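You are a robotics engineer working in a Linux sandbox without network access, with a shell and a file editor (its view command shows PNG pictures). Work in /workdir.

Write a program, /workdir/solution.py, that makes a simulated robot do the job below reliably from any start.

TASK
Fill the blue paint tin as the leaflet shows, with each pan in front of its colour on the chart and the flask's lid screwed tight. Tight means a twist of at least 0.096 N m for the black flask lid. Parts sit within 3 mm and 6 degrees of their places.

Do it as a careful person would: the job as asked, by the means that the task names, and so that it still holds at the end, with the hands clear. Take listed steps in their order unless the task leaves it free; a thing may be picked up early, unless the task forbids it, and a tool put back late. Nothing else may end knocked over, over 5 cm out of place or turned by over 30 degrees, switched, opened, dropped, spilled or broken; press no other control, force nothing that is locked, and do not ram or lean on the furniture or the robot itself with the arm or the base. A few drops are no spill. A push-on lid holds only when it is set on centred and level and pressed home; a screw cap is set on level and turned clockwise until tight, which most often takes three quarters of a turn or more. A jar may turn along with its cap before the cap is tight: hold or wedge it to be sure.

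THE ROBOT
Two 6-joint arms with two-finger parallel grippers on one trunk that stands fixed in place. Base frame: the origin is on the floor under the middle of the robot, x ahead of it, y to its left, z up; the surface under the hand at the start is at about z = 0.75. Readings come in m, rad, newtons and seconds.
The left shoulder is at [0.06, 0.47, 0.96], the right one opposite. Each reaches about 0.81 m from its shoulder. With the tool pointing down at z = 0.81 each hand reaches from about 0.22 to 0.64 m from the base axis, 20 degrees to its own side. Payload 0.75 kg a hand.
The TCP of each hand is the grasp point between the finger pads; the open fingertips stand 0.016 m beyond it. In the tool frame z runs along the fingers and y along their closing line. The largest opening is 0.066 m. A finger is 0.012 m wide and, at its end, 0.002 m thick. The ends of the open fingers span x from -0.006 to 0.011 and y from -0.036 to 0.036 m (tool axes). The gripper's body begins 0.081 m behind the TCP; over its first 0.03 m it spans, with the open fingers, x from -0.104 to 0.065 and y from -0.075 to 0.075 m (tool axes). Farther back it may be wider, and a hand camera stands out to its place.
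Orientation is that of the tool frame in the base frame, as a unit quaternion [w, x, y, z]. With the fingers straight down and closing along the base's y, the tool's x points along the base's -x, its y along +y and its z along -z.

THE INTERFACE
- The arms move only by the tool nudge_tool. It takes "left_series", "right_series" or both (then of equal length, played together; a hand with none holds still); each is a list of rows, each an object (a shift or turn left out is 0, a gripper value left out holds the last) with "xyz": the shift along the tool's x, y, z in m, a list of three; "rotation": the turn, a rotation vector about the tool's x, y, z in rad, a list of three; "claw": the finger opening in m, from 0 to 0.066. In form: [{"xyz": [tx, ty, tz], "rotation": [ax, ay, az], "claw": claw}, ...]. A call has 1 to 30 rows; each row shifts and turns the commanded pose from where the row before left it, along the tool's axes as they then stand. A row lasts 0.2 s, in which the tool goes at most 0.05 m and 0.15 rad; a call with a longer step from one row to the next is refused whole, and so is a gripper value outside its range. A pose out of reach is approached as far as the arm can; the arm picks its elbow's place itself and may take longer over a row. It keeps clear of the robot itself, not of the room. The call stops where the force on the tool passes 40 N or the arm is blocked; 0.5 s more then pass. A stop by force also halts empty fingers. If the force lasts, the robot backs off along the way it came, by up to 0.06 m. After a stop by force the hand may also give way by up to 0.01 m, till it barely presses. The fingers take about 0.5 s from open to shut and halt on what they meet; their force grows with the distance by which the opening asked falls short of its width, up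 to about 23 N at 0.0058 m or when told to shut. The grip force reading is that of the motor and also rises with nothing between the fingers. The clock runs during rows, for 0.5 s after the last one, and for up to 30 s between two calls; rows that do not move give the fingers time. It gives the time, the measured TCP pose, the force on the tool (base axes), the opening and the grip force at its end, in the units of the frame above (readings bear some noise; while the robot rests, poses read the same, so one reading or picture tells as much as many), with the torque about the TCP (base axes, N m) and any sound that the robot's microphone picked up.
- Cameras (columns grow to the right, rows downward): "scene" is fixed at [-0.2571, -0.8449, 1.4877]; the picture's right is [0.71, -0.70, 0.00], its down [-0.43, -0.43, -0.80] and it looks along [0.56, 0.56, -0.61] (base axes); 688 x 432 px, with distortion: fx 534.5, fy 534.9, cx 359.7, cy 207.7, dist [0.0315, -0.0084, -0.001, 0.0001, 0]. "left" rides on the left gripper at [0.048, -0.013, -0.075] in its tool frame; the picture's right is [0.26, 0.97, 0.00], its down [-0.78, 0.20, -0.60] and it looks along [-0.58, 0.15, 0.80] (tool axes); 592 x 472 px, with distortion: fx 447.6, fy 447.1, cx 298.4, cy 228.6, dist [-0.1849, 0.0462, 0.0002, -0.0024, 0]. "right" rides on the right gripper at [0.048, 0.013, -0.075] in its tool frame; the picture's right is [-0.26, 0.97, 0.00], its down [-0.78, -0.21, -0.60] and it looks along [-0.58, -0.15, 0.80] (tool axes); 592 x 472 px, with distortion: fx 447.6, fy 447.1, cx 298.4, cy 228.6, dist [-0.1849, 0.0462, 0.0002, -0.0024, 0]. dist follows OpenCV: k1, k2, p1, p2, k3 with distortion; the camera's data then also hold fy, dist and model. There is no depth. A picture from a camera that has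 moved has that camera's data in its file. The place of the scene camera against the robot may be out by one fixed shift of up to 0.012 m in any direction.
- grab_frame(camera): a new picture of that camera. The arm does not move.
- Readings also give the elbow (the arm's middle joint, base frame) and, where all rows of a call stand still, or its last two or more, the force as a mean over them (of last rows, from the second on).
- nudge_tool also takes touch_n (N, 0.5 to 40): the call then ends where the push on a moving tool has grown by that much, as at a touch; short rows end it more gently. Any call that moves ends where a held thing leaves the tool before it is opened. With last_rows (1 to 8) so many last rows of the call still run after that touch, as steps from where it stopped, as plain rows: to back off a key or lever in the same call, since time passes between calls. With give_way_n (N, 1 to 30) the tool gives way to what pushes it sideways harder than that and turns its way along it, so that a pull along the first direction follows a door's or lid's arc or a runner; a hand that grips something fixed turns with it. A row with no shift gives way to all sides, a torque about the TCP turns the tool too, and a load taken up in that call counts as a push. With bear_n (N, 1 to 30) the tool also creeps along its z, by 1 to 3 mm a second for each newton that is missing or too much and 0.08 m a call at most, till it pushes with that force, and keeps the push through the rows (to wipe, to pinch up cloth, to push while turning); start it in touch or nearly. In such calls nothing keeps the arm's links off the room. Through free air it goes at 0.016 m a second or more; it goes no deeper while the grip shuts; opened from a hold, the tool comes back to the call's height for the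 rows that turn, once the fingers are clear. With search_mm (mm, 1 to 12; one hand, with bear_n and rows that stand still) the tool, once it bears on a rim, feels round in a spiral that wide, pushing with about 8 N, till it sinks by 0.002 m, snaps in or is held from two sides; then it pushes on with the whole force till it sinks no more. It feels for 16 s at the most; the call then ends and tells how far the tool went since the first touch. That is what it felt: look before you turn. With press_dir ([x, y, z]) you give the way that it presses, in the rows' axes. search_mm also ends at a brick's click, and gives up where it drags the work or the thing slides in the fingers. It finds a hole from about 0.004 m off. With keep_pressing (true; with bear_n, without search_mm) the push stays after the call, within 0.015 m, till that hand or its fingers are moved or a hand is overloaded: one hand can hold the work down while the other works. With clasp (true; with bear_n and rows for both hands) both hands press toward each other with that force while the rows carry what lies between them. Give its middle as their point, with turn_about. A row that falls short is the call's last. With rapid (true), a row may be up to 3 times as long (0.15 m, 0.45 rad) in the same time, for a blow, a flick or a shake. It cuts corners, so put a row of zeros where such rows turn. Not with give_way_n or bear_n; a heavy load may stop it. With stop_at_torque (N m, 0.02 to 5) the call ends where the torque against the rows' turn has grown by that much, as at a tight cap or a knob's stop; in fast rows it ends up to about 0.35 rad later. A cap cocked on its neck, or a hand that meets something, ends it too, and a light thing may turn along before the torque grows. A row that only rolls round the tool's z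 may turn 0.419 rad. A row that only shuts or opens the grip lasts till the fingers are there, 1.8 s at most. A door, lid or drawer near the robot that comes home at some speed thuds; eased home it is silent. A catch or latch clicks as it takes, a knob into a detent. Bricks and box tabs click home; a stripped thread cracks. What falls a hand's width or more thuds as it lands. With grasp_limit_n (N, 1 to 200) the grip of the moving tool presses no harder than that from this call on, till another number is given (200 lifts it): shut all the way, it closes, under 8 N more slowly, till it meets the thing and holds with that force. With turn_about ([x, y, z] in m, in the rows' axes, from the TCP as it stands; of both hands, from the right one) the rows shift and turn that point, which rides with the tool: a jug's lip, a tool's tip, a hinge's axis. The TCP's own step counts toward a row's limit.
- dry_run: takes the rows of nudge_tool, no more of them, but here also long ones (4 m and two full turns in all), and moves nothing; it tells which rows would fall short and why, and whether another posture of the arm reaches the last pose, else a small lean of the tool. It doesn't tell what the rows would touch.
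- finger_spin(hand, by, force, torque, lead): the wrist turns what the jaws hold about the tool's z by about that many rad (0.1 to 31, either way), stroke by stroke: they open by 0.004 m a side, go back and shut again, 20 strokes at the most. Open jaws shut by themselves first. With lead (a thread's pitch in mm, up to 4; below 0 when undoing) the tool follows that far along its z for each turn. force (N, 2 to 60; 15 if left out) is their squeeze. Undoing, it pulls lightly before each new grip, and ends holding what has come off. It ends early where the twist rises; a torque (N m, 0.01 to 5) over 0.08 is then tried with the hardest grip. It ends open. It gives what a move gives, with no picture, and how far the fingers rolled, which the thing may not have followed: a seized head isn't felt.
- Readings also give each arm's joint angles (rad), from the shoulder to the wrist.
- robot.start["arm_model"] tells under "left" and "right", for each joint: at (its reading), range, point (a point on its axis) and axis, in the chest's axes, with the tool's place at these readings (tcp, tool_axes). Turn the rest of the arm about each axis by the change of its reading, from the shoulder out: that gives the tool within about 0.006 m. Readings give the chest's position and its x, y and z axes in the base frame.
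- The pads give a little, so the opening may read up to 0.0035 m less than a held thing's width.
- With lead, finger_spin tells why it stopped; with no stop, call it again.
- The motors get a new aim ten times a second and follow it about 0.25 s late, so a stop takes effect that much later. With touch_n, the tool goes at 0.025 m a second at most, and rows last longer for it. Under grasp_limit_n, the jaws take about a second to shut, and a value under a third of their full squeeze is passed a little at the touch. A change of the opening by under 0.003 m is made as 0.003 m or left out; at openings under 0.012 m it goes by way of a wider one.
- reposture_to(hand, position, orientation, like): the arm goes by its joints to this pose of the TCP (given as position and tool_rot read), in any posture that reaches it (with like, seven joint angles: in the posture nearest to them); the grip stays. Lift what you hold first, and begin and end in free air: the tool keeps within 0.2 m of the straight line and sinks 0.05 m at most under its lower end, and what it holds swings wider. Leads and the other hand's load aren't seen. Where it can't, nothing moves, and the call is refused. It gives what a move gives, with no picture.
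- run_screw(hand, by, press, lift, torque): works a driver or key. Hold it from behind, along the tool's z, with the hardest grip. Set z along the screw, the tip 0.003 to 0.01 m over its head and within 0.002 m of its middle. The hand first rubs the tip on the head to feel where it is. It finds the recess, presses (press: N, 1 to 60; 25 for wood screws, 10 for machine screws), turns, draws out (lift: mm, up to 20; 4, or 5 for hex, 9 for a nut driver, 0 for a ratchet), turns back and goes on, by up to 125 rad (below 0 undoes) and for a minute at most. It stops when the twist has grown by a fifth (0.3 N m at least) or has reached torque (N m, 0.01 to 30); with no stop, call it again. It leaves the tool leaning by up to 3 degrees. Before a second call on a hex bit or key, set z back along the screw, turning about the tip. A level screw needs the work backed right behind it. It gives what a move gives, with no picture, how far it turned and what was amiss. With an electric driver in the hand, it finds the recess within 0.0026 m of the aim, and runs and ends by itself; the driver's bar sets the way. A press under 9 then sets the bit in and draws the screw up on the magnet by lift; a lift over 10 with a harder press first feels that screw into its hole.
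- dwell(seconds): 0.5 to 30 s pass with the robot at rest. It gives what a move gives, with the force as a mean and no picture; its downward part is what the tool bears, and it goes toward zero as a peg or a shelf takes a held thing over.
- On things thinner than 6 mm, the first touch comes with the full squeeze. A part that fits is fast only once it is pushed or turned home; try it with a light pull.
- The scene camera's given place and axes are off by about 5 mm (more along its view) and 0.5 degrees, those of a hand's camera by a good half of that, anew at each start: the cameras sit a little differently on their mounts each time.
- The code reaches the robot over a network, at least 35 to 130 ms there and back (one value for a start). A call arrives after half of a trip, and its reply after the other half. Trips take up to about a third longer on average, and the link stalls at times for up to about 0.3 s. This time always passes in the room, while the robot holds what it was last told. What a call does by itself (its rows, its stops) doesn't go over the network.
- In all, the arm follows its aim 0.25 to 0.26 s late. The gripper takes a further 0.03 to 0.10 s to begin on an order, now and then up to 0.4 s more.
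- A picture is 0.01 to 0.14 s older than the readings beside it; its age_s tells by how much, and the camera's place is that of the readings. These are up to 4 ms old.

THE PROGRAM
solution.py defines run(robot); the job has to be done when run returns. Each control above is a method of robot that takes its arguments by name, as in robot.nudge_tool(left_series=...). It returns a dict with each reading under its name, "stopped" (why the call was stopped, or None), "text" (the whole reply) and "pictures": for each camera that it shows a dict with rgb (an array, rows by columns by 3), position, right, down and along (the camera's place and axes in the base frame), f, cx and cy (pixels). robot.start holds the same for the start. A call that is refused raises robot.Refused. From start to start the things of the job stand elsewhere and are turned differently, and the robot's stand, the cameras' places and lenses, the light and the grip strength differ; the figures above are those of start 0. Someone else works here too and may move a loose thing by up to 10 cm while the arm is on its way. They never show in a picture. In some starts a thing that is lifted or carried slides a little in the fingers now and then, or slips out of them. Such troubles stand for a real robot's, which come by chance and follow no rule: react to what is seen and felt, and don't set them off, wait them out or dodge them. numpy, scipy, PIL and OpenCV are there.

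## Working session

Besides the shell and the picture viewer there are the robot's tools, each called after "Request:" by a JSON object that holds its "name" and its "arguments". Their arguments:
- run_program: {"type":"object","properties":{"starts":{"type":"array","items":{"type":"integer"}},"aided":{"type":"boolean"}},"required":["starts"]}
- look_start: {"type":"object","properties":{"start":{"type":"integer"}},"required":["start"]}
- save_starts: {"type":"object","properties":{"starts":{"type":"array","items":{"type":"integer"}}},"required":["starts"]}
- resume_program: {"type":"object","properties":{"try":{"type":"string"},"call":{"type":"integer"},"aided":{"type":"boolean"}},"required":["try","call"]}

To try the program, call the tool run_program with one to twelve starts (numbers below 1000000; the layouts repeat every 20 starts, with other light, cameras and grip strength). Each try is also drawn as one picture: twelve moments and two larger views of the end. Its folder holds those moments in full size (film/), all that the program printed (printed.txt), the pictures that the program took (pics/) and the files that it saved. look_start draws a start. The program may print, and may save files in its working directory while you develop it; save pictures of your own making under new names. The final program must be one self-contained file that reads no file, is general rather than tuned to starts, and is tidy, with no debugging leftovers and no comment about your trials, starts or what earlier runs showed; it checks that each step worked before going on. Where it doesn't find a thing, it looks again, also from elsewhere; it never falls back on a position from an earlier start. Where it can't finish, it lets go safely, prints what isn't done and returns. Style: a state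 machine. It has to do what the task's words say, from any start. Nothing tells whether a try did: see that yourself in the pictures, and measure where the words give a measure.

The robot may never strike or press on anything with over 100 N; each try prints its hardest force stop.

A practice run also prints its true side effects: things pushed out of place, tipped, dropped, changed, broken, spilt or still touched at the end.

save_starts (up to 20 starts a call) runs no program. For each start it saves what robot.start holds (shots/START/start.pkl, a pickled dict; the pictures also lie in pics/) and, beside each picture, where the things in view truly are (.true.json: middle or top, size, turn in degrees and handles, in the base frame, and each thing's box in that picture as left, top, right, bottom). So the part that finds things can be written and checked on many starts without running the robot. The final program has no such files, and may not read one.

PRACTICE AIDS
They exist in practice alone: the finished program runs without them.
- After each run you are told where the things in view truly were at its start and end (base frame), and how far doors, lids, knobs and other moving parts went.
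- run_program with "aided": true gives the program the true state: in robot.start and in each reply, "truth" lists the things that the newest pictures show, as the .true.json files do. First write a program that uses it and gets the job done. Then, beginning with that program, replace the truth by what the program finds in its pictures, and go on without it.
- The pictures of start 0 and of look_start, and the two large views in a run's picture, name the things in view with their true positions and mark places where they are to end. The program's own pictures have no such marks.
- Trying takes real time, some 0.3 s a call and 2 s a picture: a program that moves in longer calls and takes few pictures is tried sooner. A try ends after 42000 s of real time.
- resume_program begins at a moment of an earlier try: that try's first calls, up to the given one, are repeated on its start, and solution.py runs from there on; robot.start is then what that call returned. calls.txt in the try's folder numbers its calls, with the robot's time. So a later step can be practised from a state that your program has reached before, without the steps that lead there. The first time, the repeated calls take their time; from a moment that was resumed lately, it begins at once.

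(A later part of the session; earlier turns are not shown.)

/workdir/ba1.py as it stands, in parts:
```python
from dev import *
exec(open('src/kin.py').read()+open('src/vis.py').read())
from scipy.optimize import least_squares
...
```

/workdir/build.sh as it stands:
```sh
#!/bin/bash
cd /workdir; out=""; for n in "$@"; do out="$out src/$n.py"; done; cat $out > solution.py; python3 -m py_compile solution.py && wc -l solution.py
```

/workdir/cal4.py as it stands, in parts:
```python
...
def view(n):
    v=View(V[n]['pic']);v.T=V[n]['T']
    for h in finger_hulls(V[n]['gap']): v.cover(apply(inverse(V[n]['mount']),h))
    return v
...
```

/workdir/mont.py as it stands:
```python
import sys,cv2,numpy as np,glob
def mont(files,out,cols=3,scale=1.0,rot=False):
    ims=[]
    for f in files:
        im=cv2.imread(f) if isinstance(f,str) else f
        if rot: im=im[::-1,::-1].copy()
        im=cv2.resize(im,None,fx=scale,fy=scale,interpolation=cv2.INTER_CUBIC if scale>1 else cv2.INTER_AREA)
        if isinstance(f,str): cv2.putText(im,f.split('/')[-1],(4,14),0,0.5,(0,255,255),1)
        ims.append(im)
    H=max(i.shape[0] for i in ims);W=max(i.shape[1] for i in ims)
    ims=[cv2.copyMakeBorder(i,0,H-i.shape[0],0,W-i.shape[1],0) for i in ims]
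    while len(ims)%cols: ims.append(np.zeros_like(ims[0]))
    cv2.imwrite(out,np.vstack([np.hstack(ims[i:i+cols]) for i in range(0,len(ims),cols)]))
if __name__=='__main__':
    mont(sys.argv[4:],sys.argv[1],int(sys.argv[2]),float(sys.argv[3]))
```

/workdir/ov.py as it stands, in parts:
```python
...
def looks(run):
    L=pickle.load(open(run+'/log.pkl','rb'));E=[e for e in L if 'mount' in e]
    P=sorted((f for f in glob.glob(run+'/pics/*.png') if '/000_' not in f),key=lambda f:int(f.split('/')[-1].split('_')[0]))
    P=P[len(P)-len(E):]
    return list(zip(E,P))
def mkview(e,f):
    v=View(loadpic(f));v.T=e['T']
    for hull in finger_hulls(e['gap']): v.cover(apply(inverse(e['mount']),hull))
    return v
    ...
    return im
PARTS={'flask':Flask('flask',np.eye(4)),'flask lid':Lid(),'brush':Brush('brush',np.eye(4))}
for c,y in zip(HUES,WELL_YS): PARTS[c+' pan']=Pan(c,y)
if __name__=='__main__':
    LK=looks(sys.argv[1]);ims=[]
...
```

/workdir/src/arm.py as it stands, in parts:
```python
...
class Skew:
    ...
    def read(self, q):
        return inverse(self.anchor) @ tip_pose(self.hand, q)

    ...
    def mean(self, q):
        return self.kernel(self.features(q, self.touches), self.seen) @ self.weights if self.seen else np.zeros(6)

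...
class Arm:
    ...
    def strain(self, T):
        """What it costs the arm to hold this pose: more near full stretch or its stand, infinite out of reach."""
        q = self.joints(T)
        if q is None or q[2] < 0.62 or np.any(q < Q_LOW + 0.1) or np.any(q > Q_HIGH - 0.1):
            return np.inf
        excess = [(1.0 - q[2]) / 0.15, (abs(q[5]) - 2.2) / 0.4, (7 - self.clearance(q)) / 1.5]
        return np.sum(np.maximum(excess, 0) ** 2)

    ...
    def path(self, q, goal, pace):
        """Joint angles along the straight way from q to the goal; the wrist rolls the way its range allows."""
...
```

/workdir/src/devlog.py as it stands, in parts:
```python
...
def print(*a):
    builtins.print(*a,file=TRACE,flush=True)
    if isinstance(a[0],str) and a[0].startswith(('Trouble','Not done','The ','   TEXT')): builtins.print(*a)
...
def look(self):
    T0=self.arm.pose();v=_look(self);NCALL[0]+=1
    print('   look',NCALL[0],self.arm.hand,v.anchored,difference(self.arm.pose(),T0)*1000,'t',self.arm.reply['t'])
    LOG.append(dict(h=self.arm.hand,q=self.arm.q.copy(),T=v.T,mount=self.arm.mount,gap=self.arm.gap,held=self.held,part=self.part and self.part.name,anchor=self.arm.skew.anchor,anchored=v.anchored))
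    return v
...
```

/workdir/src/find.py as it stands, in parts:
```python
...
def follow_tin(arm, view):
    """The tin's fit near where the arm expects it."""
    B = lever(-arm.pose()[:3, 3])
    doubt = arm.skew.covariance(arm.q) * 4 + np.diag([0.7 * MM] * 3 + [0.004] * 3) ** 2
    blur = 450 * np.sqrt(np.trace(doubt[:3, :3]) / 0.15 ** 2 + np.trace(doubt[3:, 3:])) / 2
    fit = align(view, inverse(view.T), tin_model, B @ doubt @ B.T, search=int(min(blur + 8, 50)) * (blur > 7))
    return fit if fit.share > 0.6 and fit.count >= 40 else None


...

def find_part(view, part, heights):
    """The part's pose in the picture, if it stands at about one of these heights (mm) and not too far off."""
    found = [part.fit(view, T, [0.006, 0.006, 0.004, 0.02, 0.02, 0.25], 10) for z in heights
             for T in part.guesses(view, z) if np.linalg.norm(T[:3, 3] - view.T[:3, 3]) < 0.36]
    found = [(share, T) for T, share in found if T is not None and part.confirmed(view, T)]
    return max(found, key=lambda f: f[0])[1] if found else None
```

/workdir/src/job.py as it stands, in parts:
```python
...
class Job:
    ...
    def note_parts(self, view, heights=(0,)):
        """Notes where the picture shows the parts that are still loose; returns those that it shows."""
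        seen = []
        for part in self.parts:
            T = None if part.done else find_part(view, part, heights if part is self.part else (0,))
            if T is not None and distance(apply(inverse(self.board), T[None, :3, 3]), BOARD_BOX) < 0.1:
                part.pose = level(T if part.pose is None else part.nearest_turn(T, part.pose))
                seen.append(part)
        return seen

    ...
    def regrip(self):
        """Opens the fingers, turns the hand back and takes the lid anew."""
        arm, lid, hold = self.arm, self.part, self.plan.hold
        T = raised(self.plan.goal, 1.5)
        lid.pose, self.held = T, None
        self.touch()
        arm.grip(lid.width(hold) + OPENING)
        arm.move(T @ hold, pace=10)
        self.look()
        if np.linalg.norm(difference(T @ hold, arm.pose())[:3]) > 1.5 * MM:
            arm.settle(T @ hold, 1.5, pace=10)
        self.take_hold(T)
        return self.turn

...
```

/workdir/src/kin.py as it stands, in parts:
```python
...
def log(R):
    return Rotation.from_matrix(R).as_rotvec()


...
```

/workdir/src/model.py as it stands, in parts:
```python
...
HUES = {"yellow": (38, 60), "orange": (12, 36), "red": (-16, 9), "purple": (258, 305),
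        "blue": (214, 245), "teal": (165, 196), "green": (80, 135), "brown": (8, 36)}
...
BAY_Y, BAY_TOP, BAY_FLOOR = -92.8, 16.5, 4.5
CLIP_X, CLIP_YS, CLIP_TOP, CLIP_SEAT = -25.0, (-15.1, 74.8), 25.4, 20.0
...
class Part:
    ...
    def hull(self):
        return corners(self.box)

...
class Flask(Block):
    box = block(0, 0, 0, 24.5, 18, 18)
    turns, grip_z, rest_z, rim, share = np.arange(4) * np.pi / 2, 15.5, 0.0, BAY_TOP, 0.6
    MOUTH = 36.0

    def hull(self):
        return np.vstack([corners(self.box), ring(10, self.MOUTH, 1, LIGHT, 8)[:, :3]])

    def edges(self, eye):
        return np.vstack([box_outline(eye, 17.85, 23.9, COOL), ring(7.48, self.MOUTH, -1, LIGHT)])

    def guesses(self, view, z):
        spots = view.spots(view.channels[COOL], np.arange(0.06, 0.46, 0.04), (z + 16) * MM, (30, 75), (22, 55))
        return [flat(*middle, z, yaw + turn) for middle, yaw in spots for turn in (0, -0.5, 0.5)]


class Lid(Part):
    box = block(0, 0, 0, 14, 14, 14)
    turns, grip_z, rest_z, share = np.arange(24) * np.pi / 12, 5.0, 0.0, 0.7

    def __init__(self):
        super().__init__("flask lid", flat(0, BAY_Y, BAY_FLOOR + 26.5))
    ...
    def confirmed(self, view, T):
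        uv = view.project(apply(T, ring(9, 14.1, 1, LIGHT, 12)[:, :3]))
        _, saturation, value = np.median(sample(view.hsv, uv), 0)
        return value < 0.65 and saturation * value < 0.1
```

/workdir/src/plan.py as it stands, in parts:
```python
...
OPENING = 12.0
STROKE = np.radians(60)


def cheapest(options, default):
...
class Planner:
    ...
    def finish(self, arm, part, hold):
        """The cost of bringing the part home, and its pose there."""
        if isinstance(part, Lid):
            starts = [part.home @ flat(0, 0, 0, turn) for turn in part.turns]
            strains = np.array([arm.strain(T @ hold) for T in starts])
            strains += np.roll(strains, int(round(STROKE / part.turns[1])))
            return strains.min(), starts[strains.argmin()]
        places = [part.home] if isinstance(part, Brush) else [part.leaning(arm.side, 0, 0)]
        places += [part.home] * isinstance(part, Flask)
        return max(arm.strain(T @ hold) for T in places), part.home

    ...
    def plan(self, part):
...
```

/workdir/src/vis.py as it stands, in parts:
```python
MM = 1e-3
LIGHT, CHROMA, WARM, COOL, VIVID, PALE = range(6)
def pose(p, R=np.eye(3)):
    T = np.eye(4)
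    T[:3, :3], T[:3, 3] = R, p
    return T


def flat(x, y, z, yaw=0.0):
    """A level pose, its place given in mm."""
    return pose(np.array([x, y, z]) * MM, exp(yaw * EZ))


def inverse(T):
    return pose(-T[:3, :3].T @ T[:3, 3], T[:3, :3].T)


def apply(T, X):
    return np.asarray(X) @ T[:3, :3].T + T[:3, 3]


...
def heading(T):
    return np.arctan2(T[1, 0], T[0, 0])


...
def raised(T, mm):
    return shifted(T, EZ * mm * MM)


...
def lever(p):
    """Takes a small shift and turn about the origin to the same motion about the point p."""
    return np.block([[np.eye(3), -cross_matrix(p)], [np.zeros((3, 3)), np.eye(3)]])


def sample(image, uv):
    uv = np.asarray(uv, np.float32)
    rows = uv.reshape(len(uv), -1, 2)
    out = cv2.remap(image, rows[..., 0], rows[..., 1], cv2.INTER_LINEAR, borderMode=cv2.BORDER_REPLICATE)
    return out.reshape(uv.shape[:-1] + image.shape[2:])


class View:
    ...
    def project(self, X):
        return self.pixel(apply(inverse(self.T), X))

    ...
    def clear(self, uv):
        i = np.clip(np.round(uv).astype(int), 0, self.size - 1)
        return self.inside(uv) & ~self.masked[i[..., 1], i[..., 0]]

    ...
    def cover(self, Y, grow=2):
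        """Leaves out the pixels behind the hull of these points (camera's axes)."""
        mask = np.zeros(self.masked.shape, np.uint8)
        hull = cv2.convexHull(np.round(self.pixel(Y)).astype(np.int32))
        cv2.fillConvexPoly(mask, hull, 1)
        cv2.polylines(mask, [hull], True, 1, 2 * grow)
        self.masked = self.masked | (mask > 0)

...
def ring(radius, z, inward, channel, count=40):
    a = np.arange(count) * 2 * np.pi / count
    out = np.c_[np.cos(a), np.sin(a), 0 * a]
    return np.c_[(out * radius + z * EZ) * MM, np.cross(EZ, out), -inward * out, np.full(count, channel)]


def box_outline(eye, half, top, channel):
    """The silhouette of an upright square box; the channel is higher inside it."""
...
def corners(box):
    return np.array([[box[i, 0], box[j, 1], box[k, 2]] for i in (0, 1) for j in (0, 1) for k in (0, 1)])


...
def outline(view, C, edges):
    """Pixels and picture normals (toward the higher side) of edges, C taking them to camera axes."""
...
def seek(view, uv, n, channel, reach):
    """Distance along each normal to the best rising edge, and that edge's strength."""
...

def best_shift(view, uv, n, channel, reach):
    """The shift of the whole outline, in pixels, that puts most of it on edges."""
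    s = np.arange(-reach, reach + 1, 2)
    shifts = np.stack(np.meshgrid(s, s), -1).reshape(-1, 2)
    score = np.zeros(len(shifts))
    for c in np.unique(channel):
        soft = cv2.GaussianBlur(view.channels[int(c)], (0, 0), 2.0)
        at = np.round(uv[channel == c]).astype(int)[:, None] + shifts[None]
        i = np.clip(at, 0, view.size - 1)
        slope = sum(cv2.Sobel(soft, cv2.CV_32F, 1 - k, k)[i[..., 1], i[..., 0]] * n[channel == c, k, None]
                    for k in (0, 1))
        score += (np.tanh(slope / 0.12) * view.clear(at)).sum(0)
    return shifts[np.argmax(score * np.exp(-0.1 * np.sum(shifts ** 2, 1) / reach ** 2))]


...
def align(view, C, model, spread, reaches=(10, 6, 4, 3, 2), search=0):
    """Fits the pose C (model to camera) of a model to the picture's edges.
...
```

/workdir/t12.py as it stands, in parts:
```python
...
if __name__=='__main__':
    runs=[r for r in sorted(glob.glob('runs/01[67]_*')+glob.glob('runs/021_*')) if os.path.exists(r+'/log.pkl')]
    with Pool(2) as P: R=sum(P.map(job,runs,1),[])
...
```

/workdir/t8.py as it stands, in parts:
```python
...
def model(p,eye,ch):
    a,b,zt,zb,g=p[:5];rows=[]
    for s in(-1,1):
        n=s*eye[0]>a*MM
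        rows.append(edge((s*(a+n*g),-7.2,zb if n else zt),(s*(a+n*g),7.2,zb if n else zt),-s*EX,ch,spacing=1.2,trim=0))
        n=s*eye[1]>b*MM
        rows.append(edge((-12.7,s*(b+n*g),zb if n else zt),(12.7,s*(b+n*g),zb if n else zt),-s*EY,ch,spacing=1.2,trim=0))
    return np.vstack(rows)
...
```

```bash
cd /workdir && cat > t14.py <<'E'
from ov import *
import os
from multiprocessing import Pool
NAMES=[c+' pan' for c in HUES]+['brush','flask','flask lid']
HOMES={'brush':flat(CLIP_X, np.mean(CLIP_YS), CLIP_SEAT + 4.5),'flask':flat(0,BAY_Y,BAY_FLOOR)}
def prep(e,f):
    v=mkview(e,f)
    n=NAMES.index(e['part']) if e['part'] else 0
    for name in NAMES[:n]:
        p=PARTS[name];v.cover(apply(inverse(v.T)@HOMES.get(name,p.home),p.hull()),3)
    if e['held'] is not None: v.cover(apply(inverse(e['mount'])@e['held'],PARTS[e['part']].hull()),3)
    return v,n
def job(run):
    out=[]
    for k,(e,f) in enumerate(looks(run)):
        if e['held'] is None: continue
        hand=e['T']@inverse(e['mount']);p=(hand@e['held'])[:3,3]/MM
        if abs(p[1])>117: continue
        v,n=prep(e,f);B=lever(-hand[:3,3]);doubt=np.diag([1.5*MM]*3+[0.006]*3)**2
        fit=align(v,inverse(v.T),tin_model,B@doubt@B.T)
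        out.append((run,k+1,e['part'],e['h'],e['anchored'],fit.share,fit.count))
    return out
if __name__=='__main__':
    runs=[r for r in sorted(glob.glob('runs/01[67]_*')+glob.glob('runs/021_*')) if os.path.exists(r+'/log.pkl')]
    with Pool(2) as P: R=sum(P.map(job,runs,1),[])
    for name in NAMES:
        r=[x for x in R if x[2]==name];s=np.array([x[5] for x in r]);c=np.array([x[6] for x in r])
        print(name,len(r),'share',np.percentile(s,[0,5,25,50])*100,'count',np.percentile(c,[0,5,25,50]))
    for x in R:
        if x[5]<0.7 or x[6]<60 or not x[4]: print(x)
E
time OMP_NUM_THREADS=1 OPENBLAS_NUM_THREADS=1 python3 t14.py
```

```text
yellow pan 55 share [86.4 87.2 89.8 93. ] count [101.  103.7 116.5 367. ]
orange pan 80 share [90.1 92.5 94.1 95.1] count [351. 361. 373. 379.]
red pan 47 share [82.6 84.4 91.6 93.5] count [ 92.  107.2 119.  280. ]
purple pan 42 share [94.4 94.5 95.5 95.8] count [131.  153.2 268.2 278.5]
blue pan 42 share [89.8 91.  93.6 95. ] count [117.  143.2 163.2 217.5]
teal pan 42 share [86.7 89.  90.7 92. ] count [176.  182.  191.  198.5]
green pan 45 share [89.4 91.  92.2 92.8] count [136. 142. 147. 153.]
brown pan 42 share [88.4 90.3 93.1 95.2] count [167.  175.5 191.2 200.5]
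brush 90 share [77.3 81.7 89.1 90.3] count [52.  66.5 81.2 92. ]
flask 36 share [71.1 73.8 78.6 82.3] count [108.  123.5 148.5 169. ]
flask lid 40 share [57.9 64.  73.4 76.4] count [ 33.   35.9 109.8 124. ]
('runs/017_start5', 70, 'brush', 'left', True, 0.9310344827586207, 54)
('runs/017_start5', 71, 'brush', 'left', True, 0.9285714285714286, 52)
('runs/021_start6', 84, 'flask lid', 'right', False, 0.6428571428571429, 36)
('runs/021_start6', 86, 'flask lid', 'right', False, 0.5892857142857143, 33)
('runs/021_start6', 88, 'flask lid', 'right', True, 0.6666666666666666, 36)
('runs/021_start6', 89, 'flask lid', 'right', False, 0.5789473684210527, 33)
('runs/021_start6', 97, 'flask lid', 'left', True, 0.8507462686567164, 57)
('runs/021_start6', 98, 'flask lid', 'left', True, 0.8852459016393442, 54)
real	0m33.248s
user	1m0.272s
sys	0m1.081s
```

```bash
cd /workdir && python3 - <<'E'
s=open('src/vis.py').read()
s=s.replace('''def best_shift(view''','''def matched(view, T, edges):
    """The share of these edges, of a thing at T, that the picture shows."""
    offset, strength = seek(view, *outline(view, inverse(view.T) @ T, edges), edges[:, 9], 2)
    return np.mean((np.abs(offset) < 1.2) & (strength > 0.018))


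def best_shift(view''')
open('src/vis.py','w').write(s)
s=open('src/model.py').read()
s=s.replace('''    MOUTH = 36.0

    def hull(self):
        return np.vstack([corners(self.box), ring(10, self.MOUTH, 1, LIGHT, 8)[:, :3]])

    def edges(self, eye):
        return np.vstack([box_outline(eye, 17.85, 23.9, COOL), ring(7.48, self.MOUTH, -1, LIGHT)])
''','''    MOUTH = ring(7.48, 36, -1, LIGHT)

    def hull(self):
        return np.vstack([corners(self.box), ring(10, 36, 1, LIGHT, 8)[:, :3]])

    def edges(self, eye):
        return np.vstack([box_outline(eye, 17.85, 23.9, COOL), self.MOUTH])
''')
s=s.replace('''for turn in (0, -0.5, 0.5)]

''','''for turn in (0, -0.5, 0.5)]

    def confirmed(self, view, T):
        """Its mouth has to be in the picture, on a pale top."""
        uv = view.project(apply(T, ring(14, 24, 1, LIGHT)[:, :3]))
        return matched(view, T, self.MOUTH) > 0.6 and np.median(sample(view.hsv[..., 1], uv[view.clear(uv)])) < 0.27

''')
s=s.replace('''        return value < 0.65 and saturation * value < 0.1
''','''        eye = apply(inverse(T), view.T[:3, 3])
        return value < 0.65 and saturation * value < 0.1 and matched(view, T, self.edges(eye)) > 0.5
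''')
open('src/model.py','w').write(s)
s=open('src/find.py').read()
s=s.replace('''def find_part(view, part, heights):
    """The part's pose in the picture, if it stands at about one of these heights (mm) and not too far off."""''','''def find_part(view, part, heights, least):
    """The part's pose, if it stands near by at about one of these heights (mm) and that share of its outline fits."""''')
s=s.replace("if T is not None and part.confirmed(view, T)]","if share > least and part.confirmed(view, T)]")
s=s.replace("return fit if fit.share > 0.6 and fit.count >= 40 else None","return fit if fit.share > 0.55 and fit.count >= 30 else None")
open('src/find.py','w').write(s)
s=open('src/job.py').read()
s=s.replace('''            T = None if part.done else find_part(view, part, heights if part is self.part else (0,))
''','''            sought = (heights, 0.65) if part is self.part else ((0,), 0.8)
            T = None if part.done else find_part(view, part, *sought)
''')
old=s[s.index('        arm, lid, hold = self.arm, self.part, self.plan.hold\n'):s.index('        lid.pose, self.held = T, None')]
new='''        arm, lid, hold = self.arm, self.part, self.plan.hold
        T = raised(lid.home, 1.5) @ flat(0, 0, 0, heading(arm.pose() @ self.held))
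        for _ in range(12):
            if arm.strain(T @ flat(0, 0, 0, lid.turns[1]) @ hold) < max(arm.strain(T @ hold), 1.5):
                T = T @ flat(0, 0, 0, lid.turns[1])
'''
s=s.replace(old,new)
open('src/job.py','w').write(s)
s=open('src/plan.py').read()
s=s.replace('''            strains += np.roll(strains, int(round(STROKE / part.turns[1])))
            return strains.min(), starts[strains.argmin()]
''','''            strains += np.roll(strains, int(round(STROKE / part.turns[1])))
            strains += [1 + (T @ hold)[:3, 0] @ BAY_TO_CHART for T in starts]
            return strains.min(), starts[strains.argmin()]
''')
s=s.replace('''        """The cost of bringing the part home, and its pose there."""''','''        """The cost of bringing the part home, and its pose there.

        The lid is set on where the wrist has a stroke left and the camera faces the body of the tin.
        """''')
s=s.replace("STROKE = np.radians(60)\n","STROKE = np.radians(60)\nBAY_TO_CHART = np.array([0.5, 0.87, 0])\n")
open('src/plan.py','w').write(s)
E
cat > t15.py <<'E'
from ov import *
R=pickle.load(open('fp.pkl','rb'))
from collections import defaultdict
cache={}
for r in R:
    if r['held'] and r['part']==r['name']: continue
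    if r['run'] not in cache: cache={r['run']:looks(r['run'])}
    e,f=cache[r['run']][r['k']-1];v=mkview(e,f);p=PARTS[r['name']]
    r['ok']=p.confirmed(v,r['T'])
    if r['name']=='flask lid': r['m']=matched(v,r['T'],p.edges(apply(inverse(r['T']),v.T[:3,3])))
    else: r['m']=matched(v,r['T'],p.MOUTH)
for name in ('flask','flask lid'):
    print(name)
    best={}
    for r in R:
        if r['name']==name and 'ok' in r:
            key=(r['run'],r['k'])
            if r['ok'] and (key not in best or r['share']>best[key]['share']): best[key]=r
    G=defaultdict(list)
    for (run,k),r in best.items(): G[run].append(r)
    for run,rs in G.items():
        print(run[5:],' '.join('%d%s(%d,%d,%d)%.2f/%.2f'%(r['k'],'*' if r['part']==name else '',*(r['T'][:3,3]/MM),r['share'],r['m']) for r in rs if r['part']==name or r['share']<0.93 and r['share']>0.8))
E
python3 t15.py 2>&1 | cut -c1-420
```

```text
flask
016_start1 83*(115,-175,0)0.96/1.00 84*(115,-175,0)0.84/1.00 88*(0,-92,4)0.74/0.95
016_start2 103*(115,-171,1)1.00/1.00 104*(115,-170,0)0.90/1.00 108*(0,-92,3)0.76/1.00
016_start4 8(115,-175,1)0.88/1.00 81*(116,-174,0)0.80/1.00
017_start0 66*(114,-175,0)0.88/1.00 67*(114,-174,0)0.76/1.00 71*(0,-92,4)0.79/1.00
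017_start10 18(101,-176,0)0.85/1.00 31(102,-176,0)0.89/1.00 33(101,-176,0)0.82/1.00 62*(101,-175,0)1.00/1.00 63*(100,-175,0)0.95/0.97 67*(0,-93,4)0.78/0.97
017_start3 2(115,-175,1)0.85/0.65 18(115,-175,0)0.82/1.00 85*(115,-175,0)1.00/1.00 86*(115,-174,0)1.00/1.00 90*(0,-92,4)0.75/0.97
017_start5 5(103,-162,0)0.89/1.00 26(102,-162,0)0.86/1.00 73*(105,-164,0)0.89/1.00 74*(106,-164,0)0.78/1.00
017_start6 2(116,-177,0)0.84/0.65
017_start7 2(115,-176,0)0.87/0.80 5(114,-175,3)0.90/0.82
017_start8 2(115,-176,0)0.91/0.78 3(115,-177,0)0.81/0.68 9(113,-171,2)0.88/1.00 12(118,-172,-3)0.88/1.00
017_start9 78*(111,-177,0)0.98/1.00 79*(111,-176,0)0.95/1.00 83*(0,-93,4)0.67/0.82
021_start11 2(115,-176,0)0.93/1.00 3(115,-177,0)0.85/0.82 83*(116,-173,0)1.00/1.00 84*(116,-173,0)0.94/1.00 88*(0,-92,4)0.71/0.88
021_start6 2(116,-177,0)0.81/0.70 76*(113,-175,0)0.98/1.00 77*(114,-175,0)0.94/1.00 81*(0,-92,4)0.72/0.93 85(2,-89,-3)0.82/1.00 87(2,-89,-2)0.82/1.00
021_start7 2(114,-175,1)0.83/0.70 5(114,-175,1)0.89/1.00 80*(117,-175,0)0.95/1.00 81*(117,-175,0)0.95/1.00 85*(0,-92,3)0.76/0.95
021_start8 2(115,-176,0)0.88/0.72 3(115,-177,0)0.82/0.68 11(115,-175,0)0.81/1.00 12(116,-173,0)0.92/0.85 25(115,-174,0)0.91/0.65 45(117,-174,0)0.84/1.00 65(117,-175,0)0.88/1.00 83*(115,-174,0)0.99/1.00 84*(115,-174,0)0.98/1.00 88*(0,-93,4)0.75/0.97
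flask lid
016_start1 89*(133,-243,0)0.98/0.98 90*(134,-242,0)0.91/0.91
016_start2 81(111,-236,2)0.91/0.71 84(112,-237,1)0.84/0.84 90(113,-237,1)0.86/0.86 91(115,-242,0)0.89/0.89 109*(116,-241,0)0.98/0.98 110*(116,-241,0)0.98/1.00 118(2,-97,25)0.84/0.96
016_start4 86*(101,-254,0)0.97/0.66 87*(101,-255,0)0.98/1.00
017_start0 49(95,-235,0)0.86/0.86 72*(95,-236,0)1.00/0.98 73*(95,-236,0)1.00/1.00 74*(95,-236,0)0.95/0.95 82(2,-98,23)0.82/0.91
017_start10 68*(115,-245,0)0.98/0.98 69*(114,-245,0)0.96/0.96
017_start3 91*(126,-248,0)0.98/0.98 92*(125,-248,0)0.98/0.98
017_start5 54(116,-243,1)0.82/0.80 57(115,-241,2)0.89/0.61 79*(118,-245,0)0.98/0.82 80*(118,-246,0)0.96/0.96
017_start6 39(114,-245,0)0.93/0.66 41(112,-239,2)0.82/0.55 47(113,-241,1)0.86/0.86
017_start7 
017_start8 
017_start9 50(112,-240,1)0.83/0.80 51(112,-239,2)0.88/0.71 53(113,-240,1)0.84/0.84 59(113,-243,0)0.88/0.86 84*(115,-246,0)1.00/1.00 85*(115,-246,0)0.98/0.96
021_start11 89*(114,-232,0)1.00/1.00 90*(114,-232,0)0.98/0.98
021_start6 51(112,-240,2)0.84/0.75 62(114,-241,1)0.86/0.84 82*(116,-247,0)0.96/0.96 83*(116,-247,0)0.96/0.96
021_start7 53(127,-233,-1)0.91/0.68 86*(128,-234,0)0.98/0.98 87*(128,-234,0)0.95/0.95
021_start8 89*(129,-233,0)0.98/1.00 90*(129,-233,0)0.96/0.96
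```

```bash
cd /workdir && ./build.sh kin vis model arm find plan job devlog
```

```text
1678 solution.py
```

Request:
{"name": "run_program", "arguments": {"starts": [12,13,14,15,16,17,18,19]}}

```text
start 12: the program ran to its end; ended at 542 s after 325 calls; force stops 0; side effects: none; picture: runs/022_start12/film.png
truly, at the start (base frame, m): yellow paint pan middle [0.333, -0.225, 0.762], turned -85.0 degrees; orange paint pan middle [0.393, 0.165, 0.762], turned -97.0 degrees; red paint pan middle [0.393, -0.165, 0.762], turned -87.0 degrees; purple paint pan middle [0.333, 0.225, 0.762], turned -90.0 degrees; blue paint pan middle [0.333, -0.165, 0.762], turned -94.0 degrees; teal paint pan middle [0.393, 0.225, 0.762], turned -82.0 degrees; green paint pan middle [0.333, 0.165, 0.762], turned -92.0 degrees; brown paint pan middle [0.393, -0.225, 0.762], turned -84.0 degrees; red travel brush middle [0.467, 0.208, 0.77], turned -33.0 degrees; square water flask middle [0.467, -0.175, 0.774], turned -90.0 degrees; black flask lid middle [0.467, -0.245, 0.763], turned -90.0 degrees; blue paint tin middle [0.352, 0.0, 0.769], turned -90.0 degrees; paint parts board middle [0.405, 0.0, 0.761], turned -90.0 degrees; paint tin lid middle [0.456, 0.0, 0.762], turned to 180.0 degrees (shut 0.0, open 180.0); paint rag middle [0.633, 0.072, 0.759], its own corners [[0.712, 0.128, 0.754], [0.726, 0.044, 0.753], [0.574, -0.023, 0.753], [0.549, 0.141, 0.754]], 80% lying open; watercolour block middle [0.64, -0.115, 0.754], turned -90.0 degrees
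truly, at the end (base frame, m): yellow paint pan middle [0.366, 0.101, 0.779], turned 90.0 degrees; orange paint pan middle [0.366, 0.079, 0.779], turned 90.0 degrees; red paint pan middle [0.366, 0.056, 0.779], turned -90.0 degrees; purple paint pan middle [0.366, 0.034, 0.779], turned -89.0 degrees; blue paint pan middle [0.366, 0.011, 0.779], turned -90.0 degrees; teal paint pan middle [0.366, -0.011, 0.779], turned -90.0 degrees; green paint pan middle [0.366, -0.034, 0.779], turned -90.0 degrees; brown paint pan middle [0.367, -0.057, 0.779], turned -90.0 degrees; red travel brush middle [0.326, 0.03, 0.78], turned -178.0 degrees; square water flask middle [0.352, -0.092, 0.778], turned -91.0 degrees; black flask lid middle [0.352, -0.092, 0.794], turned -120.0 degrees; paint tin leaflet middle [0.4, -0.575, 0.883], turned -92.0 degrees
truly, parts that move: paint tin lid turns from 0 (shut) to 180 (open) degrees: 180 at the start, 180 to 180 on the way, 180 at the end
Trouble: the red pan is not where it was

start 13: the program ran to its end; ended at 510 s after 304 calls; force stops 0; side effects: none; picture: runs/022_start13/film.png
truly, at the start (base frame, m): yellow paint pan middle [0.283, -0.175, 0.762], turned -85.0 degrees; orange paint pan middle [0.343, 0.215, 0.762], turned -97.0 degrees; red paint pan middle [0.343, -0.115, 0.762], turned -87.0 degrees; purple paint pan middle [0.283, 0.275, 0.762], turned -90.0 degrees; blue paint pan middle [0.283, -0.115, 0.762], turned -94.0 degrees; teal paint pan middle [0.361, 0.293, 0.762], turned -126.0 degrees; green paint pan middle [0.283, 0.215, 0.762], turned -92.0 degrees; brown paint pan middle [0.343, -0.175, 0.762], turned -84.0 degrees; red travel brush middle [0.417, 0.258, 0.77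], turned -33.0 degrees; square water flask middle [0.417, -0.125, 0.774], turned -90.0 degrees; black flask lid middle [0.417, -0.195, 0.763], turned -90.0 degrees; blue paint tin middle [0.302, 0.05, 0.769], turned -90.0 degrees; paint parts board middle [0.355, 0.05, 0.761], turned -90.0 degrees; paint tin lid middle [0.406, 0.05, 0.762], turned to 180.0 degrees (shut 0.0, open 180.0); paint rag middle [0.583, 0.122, 0.759], its own corners [[0.662, 0.178, 0.754], [0.676, 0.094, 0.753], [0.524, 0.027, 0.753], [0.499, 0.191, 0.754]], 80% lying open; eraser middle [0.55, -0.225, 0.756], turned -65.0 degrees
truly, at the end (base frame, m): yellow paint pan middle [0.316, 0.15, 0.779], turned 90.0 degrees; orange paint pan middle [0.316, 0.128, 0.779], turned 90.0 degrees; red paint pan middle [0.317, 0.105, 0.779], turned -89.0 degrees; purple paint pan middle [0.316, 0.082, 0.779], turned -90.0 degrees; blue paint pan middle [0.317, 0.06, 0.779], turned -90.0 degrees; teal paint pan middle [0.317, 0.038, 0.779], turned -90.0 degrees; green paint pan middle [0.317, 0.014, 0.779], turned -90.0 degrees; brown paint pan middle [0.317, -0.008, 0.779], turned -90.0 degrees; red travel brush middle [0.277, 0.08, 0.78], turned -178.0 degrees; square water flask middle [0.302, -0.043, 0.778], turned -91.0 degrees; black flask lid middle [0.302, -0.043, 0.794], turned -121.0 degrees; paint tin leaflet middle [0.409, -0.529, 0.883], turned -86.0 degrees
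truly, parts that move: paint tin lid turns from 0 (shut) to 180 (open) degrees: 180 at the start, 180 to 180 on the way, 180 at the end

start 14: the program ran to its end; ended at 584 s after 357 calls; force stops 0; side effects: none; picture: runs/022_start14/film.png
truly, at the start (base frame, m): yellow paint pan middle [0.233, -0.125, 0.762], turned -85.0 degrees; orange paint pan middle [0.293, 0.265, 0.762], turned -97.0 degrees; red paint pan middle [0.281, -0.076, 0.762], turned -49.0 degrees; purple paint pan middle [0.233, 0.325, 0.762], turned -90.0 degrees; blue paint pan middle [0.233, -0.065, 0.762], turned -94.0 degrees; teal paint pan middle [0.293, 0.325, 0.762], turned -82.0 degrees; green paint pan middle [0.233, 0.265, 0.762], turned -92.0 degrees; brown paint pan middle [0.297, -0.132, 0.762], turned 166.0 degrees; red travel brush middle [0.367, 0.308, 0.77], turned -32.0 degrees; square water flask middle [0.367, -0.075, 0.774], turned -90.0 degrees; black flask lid middle [0.367, -0.127, 0.763], turned -21.0 degrees; paint tin lid middle [0.356, 0.1, 0.762], turned to 180.0 degrees (shut 0.0, open 180.0); eraser middle [0.5, -0.175, 0.756], turned -65.0 degrees; paint parts board middle [0.305, 0.1, 0.761], turned -90.0 degrees; blue paint tin middle [0.252, 0.1, 0.769], turned -90.0 degrees; watercolour block middle [0.54, -0.015, 0.754], turned -90.0 degrees
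truly, at the end (base frame, m): yellow paint pan middle [0.267, 0.201, 0.779], turned -90.0 degrees; orange paint pan middle [0.267, 0.179, 0.779], turned 90.0 degrees; red paint pan middle [0.267, 0.156, 0.779], turned -90.0 degrees; purple paint pan middle [0.267, 0.134, 0.779], turned -90.0 degrees; blue paint pan middle [0.268, 0.111, 0.779], turned 90.0 degrees; teal paint pan middle [0.267, 0.088, 0.779], turned -90.0 degrees; green paint pan middle [0.268, 0.066, 0.779], turned 90.0 degrees; brown paint pan middle [0.268, 0.043, 0.779], turned 90.0 degrees; red travel brush middle [0.227, 0.13, 0.78], turned -179.0 degrees; square water flask middle [0.253, 0.008, 0.778], turned -91.0 degrees; black flask lid middle [0.253, 0.008, 0.794], turned -50.0 degrees; paint tin leaflet middle [0.379, -0.472, 0.883], turned -90.0 degrees
truly, parts that move: paint tin lid turns from 0 (shut) to 180 (open) degrees: 180 at the start, 180 to 180 on the way, 180 at the end

start 15: the program ran to its end; ended at 565 s after 355 calls; force stops 0; side effects: none; picture: runs/022_start15/film.png
truly, at the start (base frame, m): yellow paint pan middle [0.233, -0.125, 0.762], turned -85.0 degrees; orange paint pan middle [0.293, 0.265, 0.762], turned -97.0 degrees; red paint pan middle [0.299, -0.059, 0.762], turned 138.0 degrees; purple paint pan middle [0.233, 0.325, 0.762], turned -90.0 degrees; blue paint pan middle [0.246, -0.049, 0.762], turned 102.0 degrees; teal paint pan middle [0.293, 0.325, 0.762], turned -82.0 degrees; green paint pan middle [0.233, 0.265, 0.762], turned -92.0 degrees; brown paint pan middle [0.293, -0.125, 0.762], turned -84.0 degrees; red travel brush middle [0.367, 0.308, 0.77], turned -34.0 degrees; square water flask middle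 [0.367, -0.075, 0.774], turned -90.0 degrees; black flask lid middle [0.367, -0.145, 0.763], turned -90.0 degrees; paint tin lid middle [0.356, 0.1, 0.762], turned to 180.0 degrees (shut 0.0, open 180.0); eraser middle [0.5, -0.175, 0.756], turned -65.0 degrees; paint parts board middle [0.305, 0.1, 0.761], turned -90.0 degrees; blue paint tin middle [0.252, 0.1, 0.769], turned -90.0 degrees; watercolour block middle [0.54, -0.015, 0.754], turned -90.0 degrees
truly, at the end (base frame, m): yellow paint pan middle [0.266, 0.202, 0.779], turned -90.0 degrees; orange paint pan middle [0.266, 0.18, 0.779], turned 90.0 degrees; red paint pan middle [0.266, 0.157, 0.779], turned 90.0 degrees; purple paint pan middle [0.266, 0.135, 0.779], turned 90.0 degrees; blue paint pan middle [0.266, 0.112, 0.779], turned 90.0 degrees; teal paint pan middle [0.266, 0.09, 0.779], turned -90.0 degrees; green paint pan middle [0.266, 0.067, 0.779], turned -90.0 degrees; brown paint pan middle [0.266, 0.044, 0.779], turned -90.0 degrees; red travel brush middle [0.226, 0.132, 0.78], turned -179.0 degrees; square water flask middle [0.251, 0.01, 0.778], turned -91.0 degrees; black flask lid middle [0.251, 0.01, 0.794], turned -117.0 degrees; paint tin leaflet middle [0.332, -0.451, 0.883], turned -94.0 degrees
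truly, parts that move: paint tin lid turns from 0 (shut) to 180 (open) degrees: 180 at the start, 180 to 180 on the way, 180 at the end

start 16: the program ran to its end; ended at 7 s after 2 calls; force stops 0; side effects: none; picture: runs/022_start16/film.png
truly, at the start (base frame, m): yellow paint pan middle [0.233, -0.275, 0.762], turned -85.0 degrees; orange paint pan middle [0.293, 0.115, 0.762], turned -97.0 degrees; red paint pan middle [0.293, -0.215, 0.762], turned -87.0 degrees; purple paint pan middle [0.237, 0.182, 0.762], turned 90.0 degrees; blue paint pan middle [0.233, -0.215, 0.762], turned -94.0 degrees; teal paint pan middle [0.293, 0.175, 0.762], turned -82.0 degrees; green paint pan middle [0.233, 0.115, 0.762], turned -92.0 degrees; brown paint pan middle [0.293, -0.275, 0.762], turned -84.0 degrees; red travel brush middle [0.367, 0.158, 0.77], turned -33.0 degrees; square water flask middle [0.367, -0.225, 0.774], turned -90.0 degrees; black flask lid middle [0.367, -0.295, 0.763], turned -90.0 degrees; paint tin lid middle [0.356, -0.05, 0.762], turned to 180.0 degrees (shut 0.0, open 180.0); paint parts board middle [0.305, -0.05, 0.761], turned -90.0 degrees; blue paint tin middle [0.252, -0.05, 0.769], turned -90.0 degrees; paint rag middle [0.533, 0.022, 0.759], its own corners [[0.612, 0.078, 0.754], [0.626, -0.006, 0.753], [0.474, -0.073, 0.753], [0.449, 0.091, 0.754]], 80% lying open; paint tin leaflet middle [0.332, -0.604, 0.883], turned -93.0 degrees
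truly, at the end (base frame, m): yellow paint pan middle [0.233, -0.275, 0.762], turned -85.0 degrees; orange paint pan middle [0.293, 0.115, 0.762], turned -97.0 degrees; red paint pan middle [0.293, -0.215, 0.762], turned -87.0 degrees; purple paint pan middle [0.237, 0.182, 0.762], turned 90.0 degrees; blue paint pan middle [0.233, -0.215, 0.762], turned -94.0 degrees; teal paint pan middle [0.293, 0.175, 0.762], turned -82.0 degrees; green paint pan middle [0.233, 0.115, 0.762], turned -92.0 degrees; brown paint pan middle [0.293, -0.275, 0.762], turned -84.0 degrees; red travel brush middle [0.367, 0.158, 0.77], turned -33.0 degrees; square water flask middle [0.367, -0.225, 0.774], turned -90.0 degrees; black flask lid middle [0.367, -0.295, 0.763], turned -90.0 degrees; paint tin leaflet middle [0.332, -0.604, 0.883], turned -93.0 degrees; eraser middle [0.5, -0.325, 0.756], turned -65.0 degrees
truly, parts that move: paint tin lid turns from 0 (shut) to 180 (open) degrees: 180 at the start, 180 to 180 on the way, 180 at the end
Trouble: a pose is out of the left arm's reach
Not done: the whole job.

start 17: the program ran to its end; ended at 514 s after 299 calls; force stops 0; side effects: none; picture: runs/022_start17/film.png
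truly, at the start (base frame, m): yellow paint pan middle [0.333, -0.225, 0.762], turned -85.0 degrees; orange paint pan middle [0.393, 0.165, 0.762], turned -97.0 degrees; red paint pan middle [0.378, -0.181, 0.762], turned -31.0 degrees; purple paint pan middle [0.333, 0.225, 0.762], turned -90.0 degrees; blue paint pan middle [0.333, -0.165, 0.762], turned -94.0 degrees; teal paint pan middle [0.393, 0.225, 0.762], turned -82.0 degrees; green paint pan middle [0.317, 0.164, 0.762], turned -161.0 degrees; brown paint pan middle [0.393, -0.225, 0.762], turned -84.0 degrees; red travel brush middle [0.467, 0.208, 0.77], turned -32.0 degrees; square water flask middle [0.467, -0.175, 0.774], turned -90.0 degrees; black flask lid middle [0.467, -0.245, 0.763], turned -90.0 degrees; blue paint tin middle [0.352, 0.0, 0.769], turned -90.0 degrees; paint parts board middle [0.405, 0.0, 0.761], turned -90.0 degrees; paint tin lid middle [0.456, 0.0, 0.762], turned to 180.0 degrees (shut 0.0, open 180.0); eraser middle [0.6, -0.275, 0.756], turned -65.0 degrees; paint tin leaflet middle [0.464, -0.56, 0.883], turned -92.0 degrees
truly, at the end (base frame, m): yellow paint pan middle [0.365, 0.099, 0.779], turned 90.0 degrees; orange paint pan middle [0.366, 0.077, 0.779], turned -89.0 degrees; red paint pan middle [0.366, 0.054, 0.779], turned -89.0 degrees; purple paint pan middle [0.366, 0.032, 0.779], turned -89.0 degrees; blue paint pan middle [0.367, 0.009, 0.779], turned -89.0 degrees; teal paint pan middle [0.367, -0.014, 0.779], turned -89.0 degrees; green paint pan middle [0.368, -0.036, 0.779], turned 91.0 degrees; brown paint pan middle [0.368, -0.059, 0.779], turned -89.0 degrees; red travel brush middle [0.327, 0.028, 0.78], turned -178.0 degrees; square water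 flask middle [0.353, -0.094, 0.778], turned -90.0 degrees; black flask lid middle [0.353, -0.094, 0.794], turned -120.0 degrees; paint tin leaflet middle [0.464, -0.56, 0.883], turned -92.0 degrees
truly, parts that move: paint tin lid turns from 0 (shut) to 180 (open) degrees: 180 at the start, 180 to 180 on the way, 180 at the end

start 18: the program ran to its end; ended at 777 s after 452 calls; force stops 0; side effects: none; picture: runs/022_start18/film.png
truly, at the start (base frame, m): yellow paint pan middle [0.333, -0.075, 0.762], turned -85.0 degrees; orange paint pan middle [0.411, 0.298, 0.762], turned -105.0 degrees; red paint pan middle [0.393, -0.015, 0.762], turned -87.0 degrees; purple paint pan middle [0.333, 0.375, 0.762], turned -90.0 degrees; blue paint pan middle [0.333, -0.015, 0.762], turned -94.0 degrees; teal paint pan middle [0.406, 0.392, 0.762], turned 13.0 degrees; green paint pan middle [0.333, 0.315, 0.762], turned -92.0 degrees; brown paint pan middle [0.393, -0.075, 0.762], turned -84.0 degrees; red travel brush middle [0.467, 0.358, 0.77], turned -34.0 degrees; square water flask middle [0.468, -0.044, 0.774], turned -148.0 degrees; black flask lid middle [0.47, -0.113, 0.763], turned 6.0 degrees; paint tin lid middle [0.456, 0.15, 0.762], turned to 180.0 degrees (shut 0.0, open 180.0); blue paint tin middle [0.352, 0.15, 0.769], turned -90.0 degrees; paint parts board middle [0.405, 0.15, 0.761], turned -90.0 degrees; paint rag middle [0.633, 0.222, 0.759], its own corners [[0.712, 0.278, 0.754], [0.726, 0.194, 0.753], [0.574, 0.127, 0.753], [0.549, 0.291, 0.754]], 80% lying open; watercolour block middle [0.64, 0.035, 0.754], turned -90.0 degrees
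truly, at the end (base frame, m): yellow paint pan middle [0.367, 0.254, 0.779], turned -90.0 degrees; orange paint pan middle [0.367, 0.232, 0.779], turned 90.0 degrees; red paint pan middle [0.366, 0.21, 0.779], turned -90.0 degrees; purple paint pan middle [0.367, 0.186, 0.779], turned -90.0 degrees; blue paint pan middle [0.367, 0.164, 0.779], turned -90.0 degrees; teal paint pan middle [0.366, 0.142, 0.779], turned 90.0 degrees; green paint pan middle [0.366, 0.119, 0.779], turned 90.0 degrees; brown paint pan middle [0.366, 0.097, 0.779], turned 90.0 degrees; red travel brush middle [0.327, 0.184, 0.78], turned -179.0 degrees; square water flask middle [0.351, 0.062, 0.778], turned -91.0 degrees; black flask lid middle [0.351, 0.062, 0.794], turned 99.0 degrees; paint tin leaflet middle [0.424, -0.438, 0.883], turned -93.0 degrees; blue paint tin middle [0.351, 0.154, 0.769], turned -90.0 degrees
truly, parts that move: paint tin lid turns from 0 (shut) to 180 (open) degrees: 180 at the start, 180 to 180 on the way, 180 at the end
Trouble: the yellow pan is not where it was
Trouble: the red pan is not where it was
Trouble: the blue pan is not where it was
Trouble: the brown pan is not where it was
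Trouble: the paint tin was not found
Trouble: the paint tin was not found
Trouble: the brown pan is not where it was
Trouble: the flask is not where it was
Trouble: the flask is not where it was put
Trouble: the flask is not where it was
Trouble: the flask is not where it was put
Trouble: the flask is not where it was

start 19: the program ran to its end; ended at 7 s after 2 calls; force stops 0; side effects: none; picture: runs/022_start19/film.png
truly, at the start (base frame, m): yellow paint pan middle [0.233, -0.275, 0.762], turned -85.0 degrees; orange paint pan middle [0.293, 0.115, 0.762], turned -97.0 degrees; red paint pan middle [0.293, -0.215, 0.762], turned -87.0 degrees; purple paint pan middle [0.233, 0.175, 0.762], turned -90.0 degrees; blue paint pan middle [0.233, -0.215, 0.762], turned -94.0 degrees; teal paint pan middle [0.293, 0.175, 0.762], turned -82.0 degrees; green paint pan middle [0.233, 0.115, 0.762], turned -92.0 degrees; brown paint pan middle [0.293, -0.275, 0.762], turned -84.0 degrees; red travel brush middle [0.367, 0.158, 0.77], turned -32.0 degrees; square water flask middle [0.365, -0.242, 0.774], turned -118.0 degrees; black flask lid middle [0.364, -0.31, 0.763], turned 137.0 degrees; paint tin lid middle [0.356, -0.05, 0.762], turned to 180.0 degrees (shut 0.0, open 180.0); paint parts board middle [0.305, -0.05, 0.761], turned -90.0 degrees; blue paint tin middle [0.252, -0.05, 0.769], turned -90.0 degrees; paint rag middle [0.533, 0.022, 0.759], its own corners [[0.612, 0.078, 0.754], [0.626, -0.006, 0.753], [0.474, -0.073, 0.753], [0.449, 0.091, 0.754]], 80% lying open; eraser middle [0.5, -0.325, 0.756], turned -65.0 degrees
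truly, at the end (base frame, m): yellow paint pan middle [0.233, -0.275, 0.762], turned -85.0 degrees; orange paint pan middle [0.293, 0.115, 0.762], turned -97.0 degrees; red paint pan middle [0.293, -0.215, 0.762], turned -87.0 degrees; purple paint pan middle [0.233, 0.175, 0.762], turned -90.0 degrees; blue paint pan middle [0.233, -0.215, 0.762], turned -94.0 degrees; teal paint pan middle [0.293, 0.175, 0.762], turned -82.0 degrees; green paint pan middle [0.233, 0.115, 0.762], turned -92.0 degrees; brown paint pan middle [0.293, -0.275, 0.762], turned -84.0 degrees; red travel brush middle [0.367, 0.158, 0.77], turned -32.0 degrees; square water flask middle [0.365, -0.242, 0.774], turned -118.0 degrees; black flask lid middle [0.364, -0.31, 0.763], turned 137.0 degrees; paint tin leaflet middle [0.301, -0.608, 0.883], turned -89.0 degrees; eraser middle [0.5, -0.325, 0.756], turned -65.0 degrees
truly, parts that move: paint tin lid turns from 0 (shut) to 180 (open) degrees: 180 at the start, 180 to 180 on the way, 180 at the end
Trouble: a pose is out of the left arm's reach
Not done: the whole job.
```

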